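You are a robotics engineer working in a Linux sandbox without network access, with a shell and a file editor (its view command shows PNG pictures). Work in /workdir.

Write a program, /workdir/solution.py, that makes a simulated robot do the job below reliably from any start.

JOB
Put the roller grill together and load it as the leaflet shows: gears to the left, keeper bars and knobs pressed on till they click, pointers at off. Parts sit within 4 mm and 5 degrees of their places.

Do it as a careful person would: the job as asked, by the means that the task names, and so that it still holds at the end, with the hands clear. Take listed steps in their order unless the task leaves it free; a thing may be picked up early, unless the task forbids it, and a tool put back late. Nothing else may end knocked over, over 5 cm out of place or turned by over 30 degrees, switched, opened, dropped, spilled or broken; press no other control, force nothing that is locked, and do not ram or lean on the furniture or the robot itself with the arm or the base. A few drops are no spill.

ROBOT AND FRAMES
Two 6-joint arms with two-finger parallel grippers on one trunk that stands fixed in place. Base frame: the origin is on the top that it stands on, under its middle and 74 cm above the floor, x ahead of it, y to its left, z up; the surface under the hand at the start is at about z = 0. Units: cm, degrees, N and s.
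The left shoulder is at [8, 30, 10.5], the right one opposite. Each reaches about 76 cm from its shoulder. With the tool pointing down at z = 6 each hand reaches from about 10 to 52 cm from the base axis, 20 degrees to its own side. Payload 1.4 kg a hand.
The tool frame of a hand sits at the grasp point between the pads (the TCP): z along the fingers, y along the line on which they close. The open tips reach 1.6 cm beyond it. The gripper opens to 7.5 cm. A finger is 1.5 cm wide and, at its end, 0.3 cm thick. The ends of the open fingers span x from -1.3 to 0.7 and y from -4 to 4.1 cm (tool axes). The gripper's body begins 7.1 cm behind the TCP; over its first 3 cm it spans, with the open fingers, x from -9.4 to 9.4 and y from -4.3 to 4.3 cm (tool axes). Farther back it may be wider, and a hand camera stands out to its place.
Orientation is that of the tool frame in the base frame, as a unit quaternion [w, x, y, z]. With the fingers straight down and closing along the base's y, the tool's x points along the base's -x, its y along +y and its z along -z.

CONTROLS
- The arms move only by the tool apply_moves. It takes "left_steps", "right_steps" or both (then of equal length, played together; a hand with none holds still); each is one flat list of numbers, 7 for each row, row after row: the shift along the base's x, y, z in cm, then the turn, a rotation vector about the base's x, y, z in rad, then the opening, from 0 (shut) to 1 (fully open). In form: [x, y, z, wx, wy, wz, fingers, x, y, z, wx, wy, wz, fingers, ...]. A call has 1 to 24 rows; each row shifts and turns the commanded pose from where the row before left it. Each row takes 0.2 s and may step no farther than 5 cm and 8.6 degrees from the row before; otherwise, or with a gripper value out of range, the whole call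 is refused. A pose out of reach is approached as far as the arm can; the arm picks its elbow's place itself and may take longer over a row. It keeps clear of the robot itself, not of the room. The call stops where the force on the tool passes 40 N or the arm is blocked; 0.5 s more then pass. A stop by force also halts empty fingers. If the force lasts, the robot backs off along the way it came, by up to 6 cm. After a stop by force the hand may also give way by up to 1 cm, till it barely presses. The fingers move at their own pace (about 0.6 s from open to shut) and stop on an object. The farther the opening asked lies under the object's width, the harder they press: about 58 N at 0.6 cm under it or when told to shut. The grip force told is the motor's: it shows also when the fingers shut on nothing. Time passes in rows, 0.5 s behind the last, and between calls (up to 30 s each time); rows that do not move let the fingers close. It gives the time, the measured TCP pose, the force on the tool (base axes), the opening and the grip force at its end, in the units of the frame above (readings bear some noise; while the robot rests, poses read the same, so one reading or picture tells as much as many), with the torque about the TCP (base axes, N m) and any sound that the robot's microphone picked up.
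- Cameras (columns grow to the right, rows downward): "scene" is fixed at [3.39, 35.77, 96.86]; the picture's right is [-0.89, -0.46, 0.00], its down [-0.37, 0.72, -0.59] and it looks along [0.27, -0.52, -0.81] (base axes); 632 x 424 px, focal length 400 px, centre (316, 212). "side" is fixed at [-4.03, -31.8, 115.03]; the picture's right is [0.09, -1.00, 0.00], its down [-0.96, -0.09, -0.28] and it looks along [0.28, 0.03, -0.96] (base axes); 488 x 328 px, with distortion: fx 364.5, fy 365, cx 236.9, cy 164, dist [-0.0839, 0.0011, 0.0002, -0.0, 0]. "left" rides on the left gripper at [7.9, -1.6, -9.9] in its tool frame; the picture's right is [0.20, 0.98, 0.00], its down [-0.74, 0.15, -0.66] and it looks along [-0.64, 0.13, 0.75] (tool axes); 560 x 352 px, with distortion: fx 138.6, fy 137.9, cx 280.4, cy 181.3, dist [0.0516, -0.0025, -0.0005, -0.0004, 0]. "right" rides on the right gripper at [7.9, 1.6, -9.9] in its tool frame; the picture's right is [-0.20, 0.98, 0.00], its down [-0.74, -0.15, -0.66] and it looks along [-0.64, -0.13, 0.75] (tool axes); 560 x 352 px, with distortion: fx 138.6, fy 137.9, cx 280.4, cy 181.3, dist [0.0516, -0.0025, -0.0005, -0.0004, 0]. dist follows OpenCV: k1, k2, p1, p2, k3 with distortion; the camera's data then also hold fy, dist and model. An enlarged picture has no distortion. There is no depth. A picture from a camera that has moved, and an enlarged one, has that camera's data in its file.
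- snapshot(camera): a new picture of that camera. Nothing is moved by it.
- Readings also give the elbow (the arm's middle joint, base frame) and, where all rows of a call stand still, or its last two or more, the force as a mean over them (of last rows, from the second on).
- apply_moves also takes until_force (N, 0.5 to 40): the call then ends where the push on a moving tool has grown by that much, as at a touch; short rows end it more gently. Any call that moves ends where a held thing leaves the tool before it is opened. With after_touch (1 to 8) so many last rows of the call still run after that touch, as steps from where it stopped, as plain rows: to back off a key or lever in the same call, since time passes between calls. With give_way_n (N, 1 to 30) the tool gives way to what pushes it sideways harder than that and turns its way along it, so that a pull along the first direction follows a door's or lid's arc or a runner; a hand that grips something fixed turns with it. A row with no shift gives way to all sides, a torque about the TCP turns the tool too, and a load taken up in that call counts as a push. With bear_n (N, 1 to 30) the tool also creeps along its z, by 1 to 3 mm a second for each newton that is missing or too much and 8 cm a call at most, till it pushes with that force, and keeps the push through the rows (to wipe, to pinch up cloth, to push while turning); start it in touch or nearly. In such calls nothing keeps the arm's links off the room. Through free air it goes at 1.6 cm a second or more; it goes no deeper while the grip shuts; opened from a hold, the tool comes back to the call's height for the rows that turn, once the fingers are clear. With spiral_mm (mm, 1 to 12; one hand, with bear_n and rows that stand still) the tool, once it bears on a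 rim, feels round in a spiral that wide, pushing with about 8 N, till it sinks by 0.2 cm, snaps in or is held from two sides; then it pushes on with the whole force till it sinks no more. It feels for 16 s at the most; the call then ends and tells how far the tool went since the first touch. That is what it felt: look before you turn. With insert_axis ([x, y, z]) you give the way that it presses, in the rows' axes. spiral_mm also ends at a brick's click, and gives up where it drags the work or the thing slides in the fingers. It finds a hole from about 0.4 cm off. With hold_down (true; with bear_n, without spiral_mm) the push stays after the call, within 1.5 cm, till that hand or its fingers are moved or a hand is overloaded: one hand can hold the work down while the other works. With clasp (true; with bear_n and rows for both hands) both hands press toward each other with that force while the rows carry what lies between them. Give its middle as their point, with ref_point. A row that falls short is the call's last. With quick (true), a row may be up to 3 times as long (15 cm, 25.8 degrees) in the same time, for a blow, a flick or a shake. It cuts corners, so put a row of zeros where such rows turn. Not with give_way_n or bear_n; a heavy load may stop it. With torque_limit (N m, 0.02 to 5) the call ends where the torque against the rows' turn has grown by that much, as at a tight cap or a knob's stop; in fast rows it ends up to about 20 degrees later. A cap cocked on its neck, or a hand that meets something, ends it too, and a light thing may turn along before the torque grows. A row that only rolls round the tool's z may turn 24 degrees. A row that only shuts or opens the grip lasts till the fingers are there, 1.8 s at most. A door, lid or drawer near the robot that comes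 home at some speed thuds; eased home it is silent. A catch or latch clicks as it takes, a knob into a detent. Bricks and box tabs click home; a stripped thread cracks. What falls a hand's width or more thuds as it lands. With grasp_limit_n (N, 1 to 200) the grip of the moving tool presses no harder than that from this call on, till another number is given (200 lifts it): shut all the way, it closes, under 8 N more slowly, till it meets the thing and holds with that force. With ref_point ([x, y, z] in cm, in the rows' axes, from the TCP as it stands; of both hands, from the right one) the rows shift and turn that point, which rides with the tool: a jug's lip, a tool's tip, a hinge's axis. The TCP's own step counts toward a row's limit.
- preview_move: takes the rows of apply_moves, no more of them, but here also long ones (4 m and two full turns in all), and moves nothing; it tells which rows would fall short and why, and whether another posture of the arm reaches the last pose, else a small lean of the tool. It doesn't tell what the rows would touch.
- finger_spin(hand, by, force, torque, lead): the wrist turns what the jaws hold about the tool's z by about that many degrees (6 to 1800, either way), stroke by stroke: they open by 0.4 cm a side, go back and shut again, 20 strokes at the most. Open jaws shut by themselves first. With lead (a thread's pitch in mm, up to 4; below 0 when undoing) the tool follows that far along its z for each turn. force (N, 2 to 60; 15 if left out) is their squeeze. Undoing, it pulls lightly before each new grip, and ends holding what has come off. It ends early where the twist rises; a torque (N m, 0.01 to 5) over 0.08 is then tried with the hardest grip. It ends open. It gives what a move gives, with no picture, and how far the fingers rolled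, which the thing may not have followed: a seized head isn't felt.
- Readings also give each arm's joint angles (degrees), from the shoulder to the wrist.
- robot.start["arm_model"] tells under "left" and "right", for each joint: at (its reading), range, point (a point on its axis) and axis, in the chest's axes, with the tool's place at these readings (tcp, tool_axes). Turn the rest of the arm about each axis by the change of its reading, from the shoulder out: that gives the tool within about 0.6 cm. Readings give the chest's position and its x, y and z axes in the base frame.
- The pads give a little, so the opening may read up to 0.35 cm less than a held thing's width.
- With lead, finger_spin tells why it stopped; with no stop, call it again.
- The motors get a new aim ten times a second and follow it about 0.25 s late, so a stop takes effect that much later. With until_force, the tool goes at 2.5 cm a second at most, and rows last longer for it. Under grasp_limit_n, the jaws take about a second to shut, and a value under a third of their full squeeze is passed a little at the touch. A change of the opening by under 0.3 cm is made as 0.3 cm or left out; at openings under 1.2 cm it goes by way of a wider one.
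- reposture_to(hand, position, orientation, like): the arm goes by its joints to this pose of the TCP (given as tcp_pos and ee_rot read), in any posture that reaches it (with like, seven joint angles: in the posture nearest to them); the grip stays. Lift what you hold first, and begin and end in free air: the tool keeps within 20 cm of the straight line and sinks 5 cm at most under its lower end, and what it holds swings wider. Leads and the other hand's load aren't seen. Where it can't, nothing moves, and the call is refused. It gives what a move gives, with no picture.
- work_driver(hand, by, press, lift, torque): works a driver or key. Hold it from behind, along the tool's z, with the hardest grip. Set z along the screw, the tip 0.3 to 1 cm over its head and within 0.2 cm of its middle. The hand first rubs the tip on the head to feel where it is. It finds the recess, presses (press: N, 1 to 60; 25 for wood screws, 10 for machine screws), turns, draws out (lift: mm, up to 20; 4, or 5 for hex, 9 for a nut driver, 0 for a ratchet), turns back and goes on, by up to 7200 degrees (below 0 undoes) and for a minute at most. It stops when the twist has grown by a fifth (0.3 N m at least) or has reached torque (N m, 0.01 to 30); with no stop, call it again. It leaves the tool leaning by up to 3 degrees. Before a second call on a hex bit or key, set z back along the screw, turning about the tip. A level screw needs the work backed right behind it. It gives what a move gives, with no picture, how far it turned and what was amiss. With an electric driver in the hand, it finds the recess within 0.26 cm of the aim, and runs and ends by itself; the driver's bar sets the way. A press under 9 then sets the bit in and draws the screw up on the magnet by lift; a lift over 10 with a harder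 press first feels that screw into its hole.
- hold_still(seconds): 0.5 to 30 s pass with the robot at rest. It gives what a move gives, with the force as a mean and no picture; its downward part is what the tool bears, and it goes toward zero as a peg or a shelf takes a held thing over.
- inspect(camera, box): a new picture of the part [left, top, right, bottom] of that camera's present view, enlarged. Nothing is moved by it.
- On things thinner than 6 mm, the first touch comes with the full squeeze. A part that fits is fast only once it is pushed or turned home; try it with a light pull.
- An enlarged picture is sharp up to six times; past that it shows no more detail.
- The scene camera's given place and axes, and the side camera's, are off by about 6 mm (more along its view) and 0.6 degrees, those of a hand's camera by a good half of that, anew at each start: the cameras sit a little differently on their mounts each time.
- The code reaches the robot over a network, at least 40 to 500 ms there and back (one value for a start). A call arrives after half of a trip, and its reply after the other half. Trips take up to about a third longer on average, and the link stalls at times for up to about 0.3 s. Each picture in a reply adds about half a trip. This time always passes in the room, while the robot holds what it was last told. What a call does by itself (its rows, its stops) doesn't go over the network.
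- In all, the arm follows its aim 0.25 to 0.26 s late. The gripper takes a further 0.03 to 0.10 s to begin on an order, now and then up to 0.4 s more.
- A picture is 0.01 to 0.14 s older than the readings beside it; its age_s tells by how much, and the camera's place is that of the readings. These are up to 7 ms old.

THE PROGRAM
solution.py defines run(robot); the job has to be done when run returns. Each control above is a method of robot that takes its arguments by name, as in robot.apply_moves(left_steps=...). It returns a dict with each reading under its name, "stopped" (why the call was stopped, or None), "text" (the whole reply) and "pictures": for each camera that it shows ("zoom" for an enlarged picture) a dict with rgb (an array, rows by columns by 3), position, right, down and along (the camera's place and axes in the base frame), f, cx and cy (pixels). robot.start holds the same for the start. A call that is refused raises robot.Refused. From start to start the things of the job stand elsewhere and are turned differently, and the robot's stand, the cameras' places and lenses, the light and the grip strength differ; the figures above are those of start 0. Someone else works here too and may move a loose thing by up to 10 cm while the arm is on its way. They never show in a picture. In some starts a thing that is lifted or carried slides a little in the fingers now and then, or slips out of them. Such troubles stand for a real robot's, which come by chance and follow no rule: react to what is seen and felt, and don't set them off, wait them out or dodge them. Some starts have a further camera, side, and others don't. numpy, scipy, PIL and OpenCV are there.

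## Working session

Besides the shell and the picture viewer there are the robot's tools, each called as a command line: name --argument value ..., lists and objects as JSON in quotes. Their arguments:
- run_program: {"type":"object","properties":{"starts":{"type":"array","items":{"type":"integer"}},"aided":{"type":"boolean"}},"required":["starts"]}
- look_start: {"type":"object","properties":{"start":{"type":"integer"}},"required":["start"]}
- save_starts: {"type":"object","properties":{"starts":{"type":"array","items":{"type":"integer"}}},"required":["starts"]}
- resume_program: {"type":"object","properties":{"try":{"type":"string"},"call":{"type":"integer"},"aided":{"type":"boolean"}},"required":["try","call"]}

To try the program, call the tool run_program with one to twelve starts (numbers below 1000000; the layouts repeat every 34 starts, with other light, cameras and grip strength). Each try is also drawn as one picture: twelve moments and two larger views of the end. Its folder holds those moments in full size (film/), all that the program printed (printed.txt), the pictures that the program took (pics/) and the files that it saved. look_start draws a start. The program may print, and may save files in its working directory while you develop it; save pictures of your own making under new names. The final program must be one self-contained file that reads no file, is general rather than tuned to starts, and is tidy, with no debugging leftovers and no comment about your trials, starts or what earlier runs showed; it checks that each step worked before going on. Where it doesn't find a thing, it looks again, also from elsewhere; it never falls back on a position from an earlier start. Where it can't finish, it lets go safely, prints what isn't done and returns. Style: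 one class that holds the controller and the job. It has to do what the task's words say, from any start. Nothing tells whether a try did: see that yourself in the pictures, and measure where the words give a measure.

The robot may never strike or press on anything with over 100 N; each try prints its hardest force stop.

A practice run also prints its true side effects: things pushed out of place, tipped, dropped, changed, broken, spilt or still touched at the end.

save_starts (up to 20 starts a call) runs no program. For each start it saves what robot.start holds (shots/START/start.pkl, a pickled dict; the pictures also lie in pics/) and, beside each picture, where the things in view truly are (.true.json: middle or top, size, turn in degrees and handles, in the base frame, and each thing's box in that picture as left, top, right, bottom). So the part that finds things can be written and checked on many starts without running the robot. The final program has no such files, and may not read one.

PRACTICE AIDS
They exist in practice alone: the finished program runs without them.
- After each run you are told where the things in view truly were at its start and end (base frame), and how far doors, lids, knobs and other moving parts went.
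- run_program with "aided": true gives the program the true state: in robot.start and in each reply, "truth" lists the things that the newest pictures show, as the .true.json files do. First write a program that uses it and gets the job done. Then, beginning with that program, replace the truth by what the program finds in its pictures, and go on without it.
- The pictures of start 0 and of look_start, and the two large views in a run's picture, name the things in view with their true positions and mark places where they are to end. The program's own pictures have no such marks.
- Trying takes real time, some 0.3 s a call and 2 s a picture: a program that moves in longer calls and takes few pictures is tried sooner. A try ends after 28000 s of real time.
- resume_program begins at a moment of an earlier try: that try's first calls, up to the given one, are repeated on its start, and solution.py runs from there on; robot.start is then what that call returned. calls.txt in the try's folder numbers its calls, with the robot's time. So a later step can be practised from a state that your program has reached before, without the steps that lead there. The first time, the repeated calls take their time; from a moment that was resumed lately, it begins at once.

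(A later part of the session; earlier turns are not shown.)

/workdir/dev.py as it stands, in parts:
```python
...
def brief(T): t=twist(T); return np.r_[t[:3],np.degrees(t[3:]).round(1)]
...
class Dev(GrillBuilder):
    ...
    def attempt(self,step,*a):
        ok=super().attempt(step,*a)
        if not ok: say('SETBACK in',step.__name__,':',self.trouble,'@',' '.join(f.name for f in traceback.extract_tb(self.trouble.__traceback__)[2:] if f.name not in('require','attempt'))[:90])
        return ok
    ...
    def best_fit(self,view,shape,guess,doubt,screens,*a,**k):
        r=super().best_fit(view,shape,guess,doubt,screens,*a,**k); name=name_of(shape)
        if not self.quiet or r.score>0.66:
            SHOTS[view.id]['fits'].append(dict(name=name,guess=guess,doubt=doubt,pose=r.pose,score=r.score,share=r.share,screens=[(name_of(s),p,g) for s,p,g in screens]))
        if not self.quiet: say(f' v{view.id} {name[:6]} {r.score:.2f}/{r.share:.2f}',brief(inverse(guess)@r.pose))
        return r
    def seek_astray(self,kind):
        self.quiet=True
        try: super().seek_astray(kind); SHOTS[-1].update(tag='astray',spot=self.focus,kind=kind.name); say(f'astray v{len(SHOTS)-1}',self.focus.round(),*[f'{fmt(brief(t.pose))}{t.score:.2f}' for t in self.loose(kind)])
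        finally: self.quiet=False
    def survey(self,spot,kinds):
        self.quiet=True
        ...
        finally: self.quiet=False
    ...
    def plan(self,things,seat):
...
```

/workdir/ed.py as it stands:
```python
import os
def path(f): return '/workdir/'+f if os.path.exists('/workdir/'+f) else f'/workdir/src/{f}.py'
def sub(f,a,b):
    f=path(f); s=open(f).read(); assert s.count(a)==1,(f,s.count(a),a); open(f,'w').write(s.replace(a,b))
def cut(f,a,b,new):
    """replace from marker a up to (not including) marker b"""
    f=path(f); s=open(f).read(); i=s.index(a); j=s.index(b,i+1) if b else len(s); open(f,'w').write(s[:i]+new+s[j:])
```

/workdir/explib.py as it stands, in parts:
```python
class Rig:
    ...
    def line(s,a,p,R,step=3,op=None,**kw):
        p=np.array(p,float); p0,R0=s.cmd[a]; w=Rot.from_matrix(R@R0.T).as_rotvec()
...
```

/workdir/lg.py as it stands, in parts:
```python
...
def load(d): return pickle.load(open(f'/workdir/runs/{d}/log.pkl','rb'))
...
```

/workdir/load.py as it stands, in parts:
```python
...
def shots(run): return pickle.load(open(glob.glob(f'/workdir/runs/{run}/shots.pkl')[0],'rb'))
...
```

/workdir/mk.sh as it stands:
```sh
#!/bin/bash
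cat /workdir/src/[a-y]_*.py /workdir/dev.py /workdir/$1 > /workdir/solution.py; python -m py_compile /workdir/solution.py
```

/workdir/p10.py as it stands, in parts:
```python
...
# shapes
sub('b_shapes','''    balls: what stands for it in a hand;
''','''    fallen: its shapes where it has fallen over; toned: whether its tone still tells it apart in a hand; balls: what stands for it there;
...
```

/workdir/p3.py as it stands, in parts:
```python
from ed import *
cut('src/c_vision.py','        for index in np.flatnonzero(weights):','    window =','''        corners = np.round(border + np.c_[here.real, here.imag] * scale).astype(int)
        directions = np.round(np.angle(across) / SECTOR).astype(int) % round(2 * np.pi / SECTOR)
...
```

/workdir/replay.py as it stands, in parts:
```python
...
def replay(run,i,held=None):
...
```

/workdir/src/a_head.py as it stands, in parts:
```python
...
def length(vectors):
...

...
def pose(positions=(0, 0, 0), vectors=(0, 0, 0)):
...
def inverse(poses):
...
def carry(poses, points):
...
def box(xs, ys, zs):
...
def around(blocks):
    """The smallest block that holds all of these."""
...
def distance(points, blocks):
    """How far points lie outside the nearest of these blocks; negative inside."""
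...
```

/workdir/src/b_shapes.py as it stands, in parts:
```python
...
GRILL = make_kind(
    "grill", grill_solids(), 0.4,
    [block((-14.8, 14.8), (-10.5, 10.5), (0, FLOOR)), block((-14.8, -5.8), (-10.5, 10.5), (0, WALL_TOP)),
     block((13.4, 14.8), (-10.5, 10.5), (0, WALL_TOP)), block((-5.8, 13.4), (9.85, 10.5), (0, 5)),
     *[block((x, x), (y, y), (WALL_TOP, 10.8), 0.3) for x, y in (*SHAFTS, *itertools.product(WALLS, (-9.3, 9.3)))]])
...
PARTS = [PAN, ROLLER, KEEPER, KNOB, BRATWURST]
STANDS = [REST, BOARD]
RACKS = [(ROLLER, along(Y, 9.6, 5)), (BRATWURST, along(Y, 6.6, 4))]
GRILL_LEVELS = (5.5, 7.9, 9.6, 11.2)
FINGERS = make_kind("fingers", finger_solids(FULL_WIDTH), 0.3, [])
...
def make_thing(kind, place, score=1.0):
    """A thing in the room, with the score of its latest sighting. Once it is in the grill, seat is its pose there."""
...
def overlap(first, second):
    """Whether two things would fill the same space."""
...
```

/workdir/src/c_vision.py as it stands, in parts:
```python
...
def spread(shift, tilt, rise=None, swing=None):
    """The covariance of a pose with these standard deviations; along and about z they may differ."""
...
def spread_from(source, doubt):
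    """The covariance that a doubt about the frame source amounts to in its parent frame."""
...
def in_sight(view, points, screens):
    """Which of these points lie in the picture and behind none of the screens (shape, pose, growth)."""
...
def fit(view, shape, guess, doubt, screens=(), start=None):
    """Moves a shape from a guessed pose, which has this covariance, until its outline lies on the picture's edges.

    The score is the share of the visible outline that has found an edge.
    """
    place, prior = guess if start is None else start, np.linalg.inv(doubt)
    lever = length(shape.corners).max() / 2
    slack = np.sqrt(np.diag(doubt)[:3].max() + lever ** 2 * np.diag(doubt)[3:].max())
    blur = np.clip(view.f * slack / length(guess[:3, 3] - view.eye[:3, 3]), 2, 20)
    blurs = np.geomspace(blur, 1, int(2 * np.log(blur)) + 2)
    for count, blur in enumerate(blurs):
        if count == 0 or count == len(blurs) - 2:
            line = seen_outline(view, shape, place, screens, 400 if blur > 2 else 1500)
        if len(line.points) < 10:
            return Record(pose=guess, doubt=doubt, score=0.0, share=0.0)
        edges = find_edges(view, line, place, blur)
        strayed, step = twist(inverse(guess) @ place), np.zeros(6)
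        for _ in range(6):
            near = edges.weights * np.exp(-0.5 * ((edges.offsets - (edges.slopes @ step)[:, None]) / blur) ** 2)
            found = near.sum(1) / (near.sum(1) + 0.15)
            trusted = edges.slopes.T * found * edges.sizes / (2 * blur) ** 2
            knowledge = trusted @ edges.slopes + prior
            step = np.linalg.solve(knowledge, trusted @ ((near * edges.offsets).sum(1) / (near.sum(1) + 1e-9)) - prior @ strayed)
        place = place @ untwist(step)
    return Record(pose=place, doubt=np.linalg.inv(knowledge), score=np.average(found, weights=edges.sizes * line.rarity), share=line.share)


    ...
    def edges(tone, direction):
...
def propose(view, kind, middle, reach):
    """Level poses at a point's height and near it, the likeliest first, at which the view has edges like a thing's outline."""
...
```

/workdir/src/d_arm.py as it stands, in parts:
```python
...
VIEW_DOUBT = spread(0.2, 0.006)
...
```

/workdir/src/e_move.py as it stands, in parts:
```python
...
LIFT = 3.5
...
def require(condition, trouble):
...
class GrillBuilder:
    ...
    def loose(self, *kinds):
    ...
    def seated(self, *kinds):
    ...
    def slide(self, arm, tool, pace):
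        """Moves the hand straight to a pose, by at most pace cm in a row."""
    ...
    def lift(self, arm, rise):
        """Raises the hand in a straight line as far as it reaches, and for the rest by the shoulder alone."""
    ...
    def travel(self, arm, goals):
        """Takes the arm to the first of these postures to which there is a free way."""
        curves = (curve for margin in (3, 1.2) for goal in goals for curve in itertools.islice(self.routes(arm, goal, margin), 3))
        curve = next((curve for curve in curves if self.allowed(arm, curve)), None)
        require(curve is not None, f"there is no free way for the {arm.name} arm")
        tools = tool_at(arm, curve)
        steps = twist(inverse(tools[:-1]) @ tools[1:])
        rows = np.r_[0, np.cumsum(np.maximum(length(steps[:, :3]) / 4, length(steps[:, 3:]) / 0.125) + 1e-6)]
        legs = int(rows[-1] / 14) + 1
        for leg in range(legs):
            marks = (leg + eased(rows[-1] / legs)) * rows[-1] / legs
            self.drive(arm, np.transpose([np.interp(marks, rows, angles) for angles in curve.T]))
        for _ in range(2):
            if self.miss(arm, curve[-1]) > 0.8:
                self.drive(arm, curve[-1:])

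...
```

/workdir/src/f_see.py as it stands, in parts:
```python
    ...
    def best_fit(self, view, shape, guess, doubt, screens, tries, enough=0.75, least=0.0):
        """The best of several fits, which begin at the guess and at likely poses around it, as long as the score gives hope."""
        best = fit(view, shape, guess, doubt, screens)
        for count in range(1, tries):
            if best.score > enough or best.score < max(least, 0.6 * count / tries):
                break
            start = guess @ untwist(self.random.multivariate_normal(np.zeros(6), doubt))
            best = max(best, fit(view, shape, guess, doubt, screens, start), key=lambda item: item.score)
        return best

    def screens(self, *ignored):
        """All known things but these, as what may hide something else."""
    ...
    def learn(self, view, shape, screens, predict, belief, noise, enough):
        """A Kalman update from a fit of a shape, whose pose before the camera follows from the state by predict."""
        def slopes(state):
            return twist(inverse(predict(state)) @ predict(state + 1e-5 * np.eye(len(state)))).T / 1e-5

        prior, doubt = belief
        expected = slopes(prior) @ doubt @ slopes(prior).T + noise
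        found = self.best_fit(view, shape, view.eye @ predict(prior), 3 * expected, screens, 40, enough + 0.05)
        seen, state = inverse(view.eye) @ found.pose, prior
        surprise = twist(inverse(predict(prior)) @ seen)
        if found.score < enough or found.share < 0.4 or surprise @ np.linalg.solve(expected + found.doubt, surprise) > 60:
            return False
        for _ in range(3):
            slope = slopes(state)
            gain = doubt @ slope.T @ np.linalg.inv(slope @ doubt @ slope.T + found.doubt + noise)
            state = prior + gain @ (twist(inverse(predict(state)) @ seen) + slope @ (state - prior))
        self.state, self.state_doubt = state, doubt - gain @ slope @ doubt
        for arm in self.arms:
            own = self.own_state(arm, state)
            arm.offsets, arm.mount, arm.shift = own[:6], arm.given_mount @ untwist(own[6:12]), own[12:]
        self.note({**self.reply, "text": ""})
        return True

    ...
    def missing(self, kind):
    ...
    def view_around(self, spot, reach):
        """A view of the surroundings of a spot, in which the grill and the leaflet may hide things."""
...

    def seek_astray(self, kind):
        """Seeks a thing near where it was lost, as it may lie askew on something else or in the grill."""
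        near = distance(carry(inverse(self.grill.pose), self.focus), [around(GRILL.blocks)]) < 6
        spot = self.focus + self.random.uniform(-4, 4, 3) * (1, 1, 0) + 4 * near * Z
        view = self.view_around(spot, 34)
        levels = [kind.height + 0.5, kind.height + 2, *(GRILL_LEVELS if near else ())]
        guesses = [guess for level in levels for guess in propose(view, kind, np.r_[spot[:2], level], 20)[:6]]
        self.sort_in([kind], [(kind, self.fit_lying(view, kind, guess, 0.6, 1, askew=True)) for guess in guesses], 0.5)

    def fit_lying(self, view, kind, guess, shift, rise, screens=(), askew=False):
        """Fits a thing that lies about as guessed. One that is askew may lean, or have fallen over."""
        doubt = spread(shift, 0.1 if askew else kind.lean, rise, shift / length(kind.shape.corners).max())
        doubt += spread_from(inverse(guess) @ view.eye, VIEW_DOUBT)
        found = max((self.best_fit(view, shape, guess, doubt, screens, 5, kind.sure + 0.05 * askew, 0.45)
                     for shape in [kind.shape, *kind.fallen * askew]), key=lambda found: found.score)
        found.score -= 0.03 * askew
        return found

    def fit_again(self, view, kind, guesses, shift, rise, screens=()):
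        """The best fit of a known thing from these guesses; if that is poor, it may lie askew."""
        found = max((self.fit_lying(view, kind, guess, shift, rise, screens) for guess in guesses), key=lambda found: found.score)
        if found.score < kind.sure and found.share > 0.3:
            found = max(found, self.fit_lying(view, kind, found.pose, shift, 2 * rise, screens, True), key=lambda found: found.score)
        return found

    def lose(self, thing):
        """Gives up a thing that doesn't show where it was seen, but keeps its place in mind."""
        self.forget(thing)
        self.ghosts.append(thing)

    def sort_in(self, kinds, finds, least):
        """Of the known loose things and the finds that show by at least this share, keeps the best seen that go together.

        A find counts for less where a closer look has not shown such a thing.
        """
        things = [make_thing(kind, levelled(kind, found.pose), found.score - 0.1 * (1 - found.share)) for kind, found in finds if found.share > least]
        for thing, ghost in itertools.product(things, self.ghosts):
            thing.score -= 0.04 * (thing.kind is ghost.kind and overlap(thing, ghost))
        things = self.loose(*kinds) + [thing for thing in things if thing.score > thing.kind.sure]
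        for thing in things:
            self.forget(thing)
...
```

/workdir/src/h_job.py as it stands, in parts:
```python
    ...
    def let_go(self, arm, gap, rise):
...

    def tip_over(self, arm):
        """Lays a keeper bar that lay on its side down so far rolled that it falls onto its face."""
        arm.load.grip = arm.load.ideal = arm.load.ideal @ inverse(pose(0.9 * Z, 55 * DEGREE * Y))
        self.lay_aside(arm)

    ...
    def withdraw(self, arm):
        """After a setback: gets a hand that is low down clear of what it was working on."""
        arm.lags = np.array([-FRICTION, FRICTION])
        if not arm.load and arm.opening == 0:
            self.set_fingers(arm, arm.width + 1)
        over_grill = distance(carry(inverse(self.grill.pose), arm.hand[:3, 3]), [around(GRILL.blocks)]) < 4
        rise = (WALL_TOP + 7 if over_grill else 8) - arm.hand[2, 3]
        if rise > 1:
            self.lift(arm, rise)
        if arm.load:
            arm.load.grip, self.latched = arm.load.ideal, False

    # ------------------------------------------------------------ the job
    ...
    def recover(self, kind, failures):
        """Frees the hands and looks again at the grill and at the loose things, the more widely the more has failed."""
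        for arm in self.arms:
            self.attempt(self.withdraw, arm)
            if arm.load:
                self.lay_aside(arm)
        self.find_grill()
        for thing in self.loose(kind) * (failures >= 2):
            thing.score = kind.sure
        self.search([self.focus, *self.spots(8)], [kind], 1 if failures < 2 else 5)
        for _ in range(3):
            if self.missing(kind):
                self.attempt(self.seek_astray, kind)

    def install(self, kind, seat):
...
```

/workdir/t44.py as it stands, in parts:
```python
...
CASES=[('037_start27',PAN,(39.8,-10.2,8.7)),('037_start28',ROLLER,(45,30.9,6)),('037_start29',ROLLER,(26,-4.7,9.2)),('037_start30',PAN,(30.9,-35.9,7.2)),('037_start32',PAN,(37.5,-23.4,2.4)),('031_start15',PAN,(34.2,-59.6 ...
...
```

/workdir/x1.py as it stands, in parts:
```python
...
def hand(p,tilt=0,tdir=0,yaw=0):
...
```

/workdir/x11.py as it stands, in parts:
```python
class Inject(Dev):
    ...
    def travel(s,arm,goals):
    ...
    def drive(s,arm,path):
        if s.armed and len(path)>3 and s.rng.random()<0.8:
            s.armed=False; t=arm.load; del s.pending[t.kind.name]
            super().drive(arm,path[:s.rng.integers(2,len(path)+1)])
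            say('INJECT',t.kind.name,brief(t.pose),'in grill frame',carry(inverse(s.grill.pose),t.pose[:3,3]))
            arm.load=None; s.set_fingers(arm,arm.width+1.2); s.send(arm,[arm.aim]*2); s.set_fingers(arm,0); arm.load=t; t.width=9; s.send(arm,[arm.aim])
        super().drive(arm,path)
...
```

```bash
cd /workdir; cat > p12.py <<'E'
from ed import *
cut('f_see','    def seek_astray','    def lose(self','''    def seek_astray(self, kind):
        """Seeks a thing near where it was lost, in views from three sides, as it may lie askew on something else or in the grill."""
        near = distance(carry(inverse(self.grill.pose), self.focus), [around(GRILL.blocks)]) < 8
        views = [self.view_around(self.focus + self.random.uniform(-4, 4, 3) * (1, 1, 0) + 4 * near * Z, 36) for _ in range(3)]
        levels, hints = (kind.height + 0.5, kind.height + 2.5, *(GRILL_LEVELS if near else ())), []
        for (number, view), level in itertools.product(enumerate(views), levels):
            for guess in propose(view, kind, self.focus + level * Z, 18)[:4]:
                found = self.fit_lying(view, kind, guess, 0.6, 1.2, lean=0.25)
                if found.share > 0.5 and not any(overlap(make_thing(kind, found.pose), other) for other in self.loose(*PARTS)):
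                    hints.append((found, views[number:] + views[:number]))
        hints.sort(key=lambda hint: -hint[0].score)
        self.sort_in([kind], [(kind, self.cross_check(*hint)) for hint in hints[:30]], 0.5)

    def cross_check(self, found, views):
        """Follows a fit from the first view through the others, which settles its depth, and then scores it in all of them."""
        checks = []
        for before, view in itertools.pairwise(views * 2):
            slack = 4 if len(checks) < len(views) - 1 else 1
            doubt = spread(0.1, 0.015 * slack, 0.1, 0.02) + spread_from(inverse(found.pose) @ before.eye, spread(0.2, 0.006, 0.3 * slack))
            checks.append(self.best_fit(view, found.shape, found.pose, doubt, (), 2 * slack - 1, 0.78, 0.4))
            found = checks[-1] if checks[-1].share > 0.3 else found
        scores, shares = np.transpose([(check.score, check.share + 1e-6) for check in checks[-len(views):]])
        return Record(pose=found.pose, score=np.average(scores, weights=shares), share=shares.mean())

    def fit_lying(self, view, kind, guess, shift, rise, screens=(), lean=0.0):
        """Fits a thing that lies about as guessed. If it may lean, it may also have fallen over."""
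        doubt = spread(shift, lean or kind.lean, rise, shift / length(kind.shape.corners).max())
        doubt += spread_from(inverse(guess) @ view.eye, VIEW_DOUBT)
        if not lean:
            return self.best_fit(view, kind.shape, guess, doubt, screens, 5, kind.sure, 0.45)
        return best_of(self.best_fit(view, shape, guess, doubt, screens, 8, 0.8, 0.4) for shape in [kind.shape, *kind.fallen])

    def fit_again(self, view, kind, guesses, shift, rise, screens=()):
        """The best fit of a known thing from these guesses; if that is poor, it may lie askew."""
        found = best_of(self.fit_lying(view, kind, guess, shift, rise, screens) for guess in guesses)
        if found.score > kind.sure or found.share < 0.3:
            return found
        askew = self.fit_lying(view, kind, found.pose, shift, 2 * rise, screens, 0.1)
        return askew if askew.score > found.score + 0.04 else found

''')
sub('f_see','best = max(best, fit(view, shape, guess, doubt, screens, start), key=lambda item: item.score)','best = best_of([best, fit(view, shape, guess, doubt, screens, start)])')
sub('c_vision','Record(pose=guess, doubt=doubt, score=0.0, share=0.0)','Record(shape=shape, pose=guess, doubt=doubt, score=0.0, share=0.0)')
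sub('c_vision','''    return Record(pose=place, doubt=np.linalg.inv(knowledge), score=np.average(found, weights=edges.sizes * line.rarity), share=line.share)
''','''    score = np.average(found, weights=edges.sizes * line.rarity)
    return Record(shape=shape, pose=place, doubt=np.linalg.inv(knowledge), score=score, share=line.share)


def best_of(fits):
    return max(fits, key=lambda found: found.score)
''')
sub('b_shapes','GRILL_LEVELS = (5.5, 7.9, 9.6, 11.2)','GRILL_LEVELS = (6, 9, 11.2)')
sub('h_job','''        for _ in range(3):
            if self.missing(kind):
                self.attempt(self.seek_astray, kind)
''','''        if self.missing(kind):
            self.seek_astray(kind)
''')
sub('e_move','''        """Takes the arm to the first of these postures to which there is a free way."""''','''        """Takes the arm to the first of these postures to which there is a free way; a hand that is hemmed in is raised first."""''')
sub('e_move','''        require(curve is not None, f"there''','''        if curve is None and len(goals) and arm.hand[2, 3] < 18:
            self.lift(arm, 5)
            return self.travel(arm, goals)
        require(curve is not None, f"there''')
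sub('h_job','''            if arm.load:
                self.attempt(self.lay_aside, arm)
            self.attempt(self.park, arm)''','''            if arm.load and not self.attempt(self.lay_aside, arm) and arm.load:
                self.attempt(self.set_down, arm)
            self.attempt(self.park, arm)''')
sub('h_job','''    def tip_over(self''','''    def set_down(self, arm):
        """Lowers the held thing where it is, till it rests on something, and lets go of it."""
        while arm.load.pose[2, 3] > arm.load.kind.height + 0.5:
            height = arm.hand[2, 3]
            self.slide(arm, pose(-Z) @ arm.hand, 0.5)
            if arm.hand[2, 3] > height - 0.4:
                break
        self.let_go(arm, arm.load.kind.gap, LIFT + 1)

    def tip_over(self''')
sub('dev.py',"SHOTS[-1].update(tag='astray',spot=self.focus,kind=kind.name);","[s.update(tag='astray',spot=self.focus,kind=kind.name) for s in SHOTS[-3:]];")
E
python p12.py; python -m pyflakes --version 2>&1 | head -1; cat > t47.py <<'E'
from replay import *
from t44 import CASES
for run,kind,true in CASES[:3]:
    c,arm,s=replay(run,-1); S=shots(run); sv=[s for s in S if s['tag']=='survey']; true_=carry(s['gauge'],np.array(true))
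    V=[v for v in map(view_of,[S[-1],*sv[-7:]]) if in_sight(v,true_+box((-4,4),(-4,4),[0]),[]).all()][:3]
    for v in V: v.screens+=c.screens(*c.loose(*PARTS,*STANDS))
    it=iter(V*2); c.view_around=lambda *a:next(it); c.focus=true_*(1,1,0)+(3,2,0); t0=time.time()
    c.seek_astray(kind); print(run,true_,[(brief(t.pose),round(t.score,2)) for t in c.loose(kind)],time.time()-t0)
    c.survey(c.focus,[kind]); print([round(t.score,2) for t in c.loose(kind)])
    try: p=c.plan([t for t in c.loose(kind) if length(t.pose[:3,3]-true_)<2],kind.seats[len(c.seated(kind))]); print(p.totals.min(),p.spot is None)
    except Setback as e: print(e)
E
python t47.py
```

```text
python3.13: No module named pyflakes
037_start27 [ 40.79 -10.1    8.7 ] [(array([ 40.75, -10.16,   8.77, -10.66, -33.2 , -80.27]), np.float64(0.76))] 28.272459268569946
[np.float64(0.78)]
1.5299434862670866 True
037_start28 [44.57 31.    6.  ] [(array([ 28.38,  36.85,   2.59,  -0.25,  -0.26, -86.54]), 0.8), (array([ 33.2 ,  36.78,   2.72,  -0.21,  -0.22, -87.13]), 0.8), (array([  17.97,   39.21,    1.67,   -0.18,   -0.13, -109.29]), 0.8)] 14.716702938079834
[0.8, 0.8, 0.8]
it can't be found
037_start29 [26.19 -4.85  9.2 ] [(array([ 16.88,  16.88,   1.45,   0.02,   0.02, -90.17]), 0.8), (array([ 25.79,  -5.03,   9.39, -11.07,   0.81, 171.31]), np.float64(0.76))] 27.538294553756714
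[0.8, np.float64(0.8)]
2.1763303609215177 True
```

```bash
cd /workdir; cat > p13.py <<'E'
from ed import *
cut('f_see','        near = distance(carry(inverse(self.grill.pose), self.focus)','            for guess in propose(view, kind, self.focus','''        views, hints = [self.view_around(self.focus + self.random.uniform((-4, -4, 2), 4), 36) for _ in range(3)], []
        for (number, view), level in itertools.product(enumerate(views), (kind.height + 0.5, kind.height + 2.5, 6, 9, 11.2)):
''')
sub('b_shapes','GRILL_LEVELS = (6, 9, 11.2)\n','')
E
python p13.py; python t47.py | cut -c1-400 | sed 's/array//g; s/np.float64//g; s/  */ /g'; sed -i 's/s.rng.random()<0.8/s.rng.random()<0.9/; s/path\[:s.rng.integers(2,len(path)+1)\]/path[:s.rng.integers(2,max(3,int(0.6*len(path))))]/' x11.py; ./mk.sh x11.py
```

```text
037_start27 [ 40.79 -10.1 8.7 ] [(([ 40.75, -10.16, 8.77, -10.66, -33.2 , -80.27]), (0.76))] 28.805317163467407
[(0.78)]
1.5299434862670866 True
037_start28 [44.57 31. 6. ] [(([ 28.38, 36.85, 2.59, -0.25, -0.26, -86.54]), 0.8), (([ 33.2 , 36.78, 2.72, -0.21, -0.22, -87.13]), 0.8), (([ 17.97, 39.21, 1.67, -0.18, -0.13, -109.29]), 0.8), (([ 44.17, 31.23, 6.59, -11.54, -14.62, -75.95]), (0.7))] 32.77401375770569
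[0.8, 0.8, 0.8, (0.71)]
1.123670941850214 True
037_start29 [26.19 -4.85 9.2 ] [(([ 16.88, 16.88, 1.45, 0.02, 0.02, -90.17]), 0.8), (([ 25.79, -5.03, 9.39, -11.07, 0.81, 171.31]), (0.76))] 29.268693447113037
[0.8, (0.8)]
2.1763303609215177 True
```

```bash
cd /workdir && ls && wc -l src/*.py solution.py
```

```text
__pycache__
a.txt
b.txt
cal1.pkl
cal9.pkl
cand_102.pkl
cand_104.pkl
cand_106.pkl
cand_109.pkl
cand_110.pkl
cand_112.pkl
cand_114.pkl
cand_116.pkl
cand_119.pkl
cand_123.pkl
cand_128.pkl
cand_131.pkl
d1.py
d2.py
d3.py
d4.py
d5.py
d6.py
d7.out
d7.py
d8.py
d9.py
dev.py
e1.py
e2.py
e3.py
e4.py
ed.py
explib.py
gp.pkl
ih_any.npy
ih_tone.npy
inhand.pkl
kin.py
kn_(1.59, 0.14).npy
kn_box.npy
kn_old.npy
knobs.pkl
leaf.pkl
leafims.pkl
lg.py
lg.sh
ll.sh
load.py
m.png
m2.png
mk.sh
mkexp.sh
mock.py
mock_a.txt
mock_b.txt
montage.py
ms.py
old
p1.py
p10.py
p11.py
p12.py
p13.py
p2.py
p3.py
p4.py
p5.py
p7.py
p8.py
p9.py
pfit.py
pics
plot.py
replay.py
runs
shots
solution.py
sq.py
src
start0
sv.py
sv2.py
t1.py
t10.py
t11.py
t12.py
t13.py
t14.py
t15.py
t16.py
t17.py
t18.py
t19.py
t2.py
t20.py
t21.py
t22.py
t23.py
t24.py
t25.py
t26.py
t27.py
t28.py
t29.py
t3.py
t30.py
t31.py
t32.py
t33.py
t34.py
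t35.py
t36.py
t37.py
t38.py
t39.py
t4.py
t40.py
t41.py
t42.py
t43.py
t44.py
t45.py
t46.py
t47.py
t5.py
t6.py
t7.py
t8.py
t9.py
top.py
truth.py
ver_102.pkl
ver_104.pkl
ver_106.pkl
ver_109.pkl
ver_110.pkl
ver_112.pkl
ver_114.pkl
ver_116.pkl
ver_119.pkl
ver_123.pkl
ver_128.pkl
ver_131.pkl
vis0.py
x0.py
x1.py
x10.py
x11.py
x2.py
x3.py
x4.py
x5.py
x6.py
x7.py
x8.py
x9.py
   179 src/a_head.py
   222 src/b_shapes.py
   192 src/c_vision.py
   116 src/d_arm.py
   239 src/e_move.py
   334 src/f_see.py
    84 src/g_plan.py
   267 src/h_job.py
  1755 solution.py
  3388 total
```

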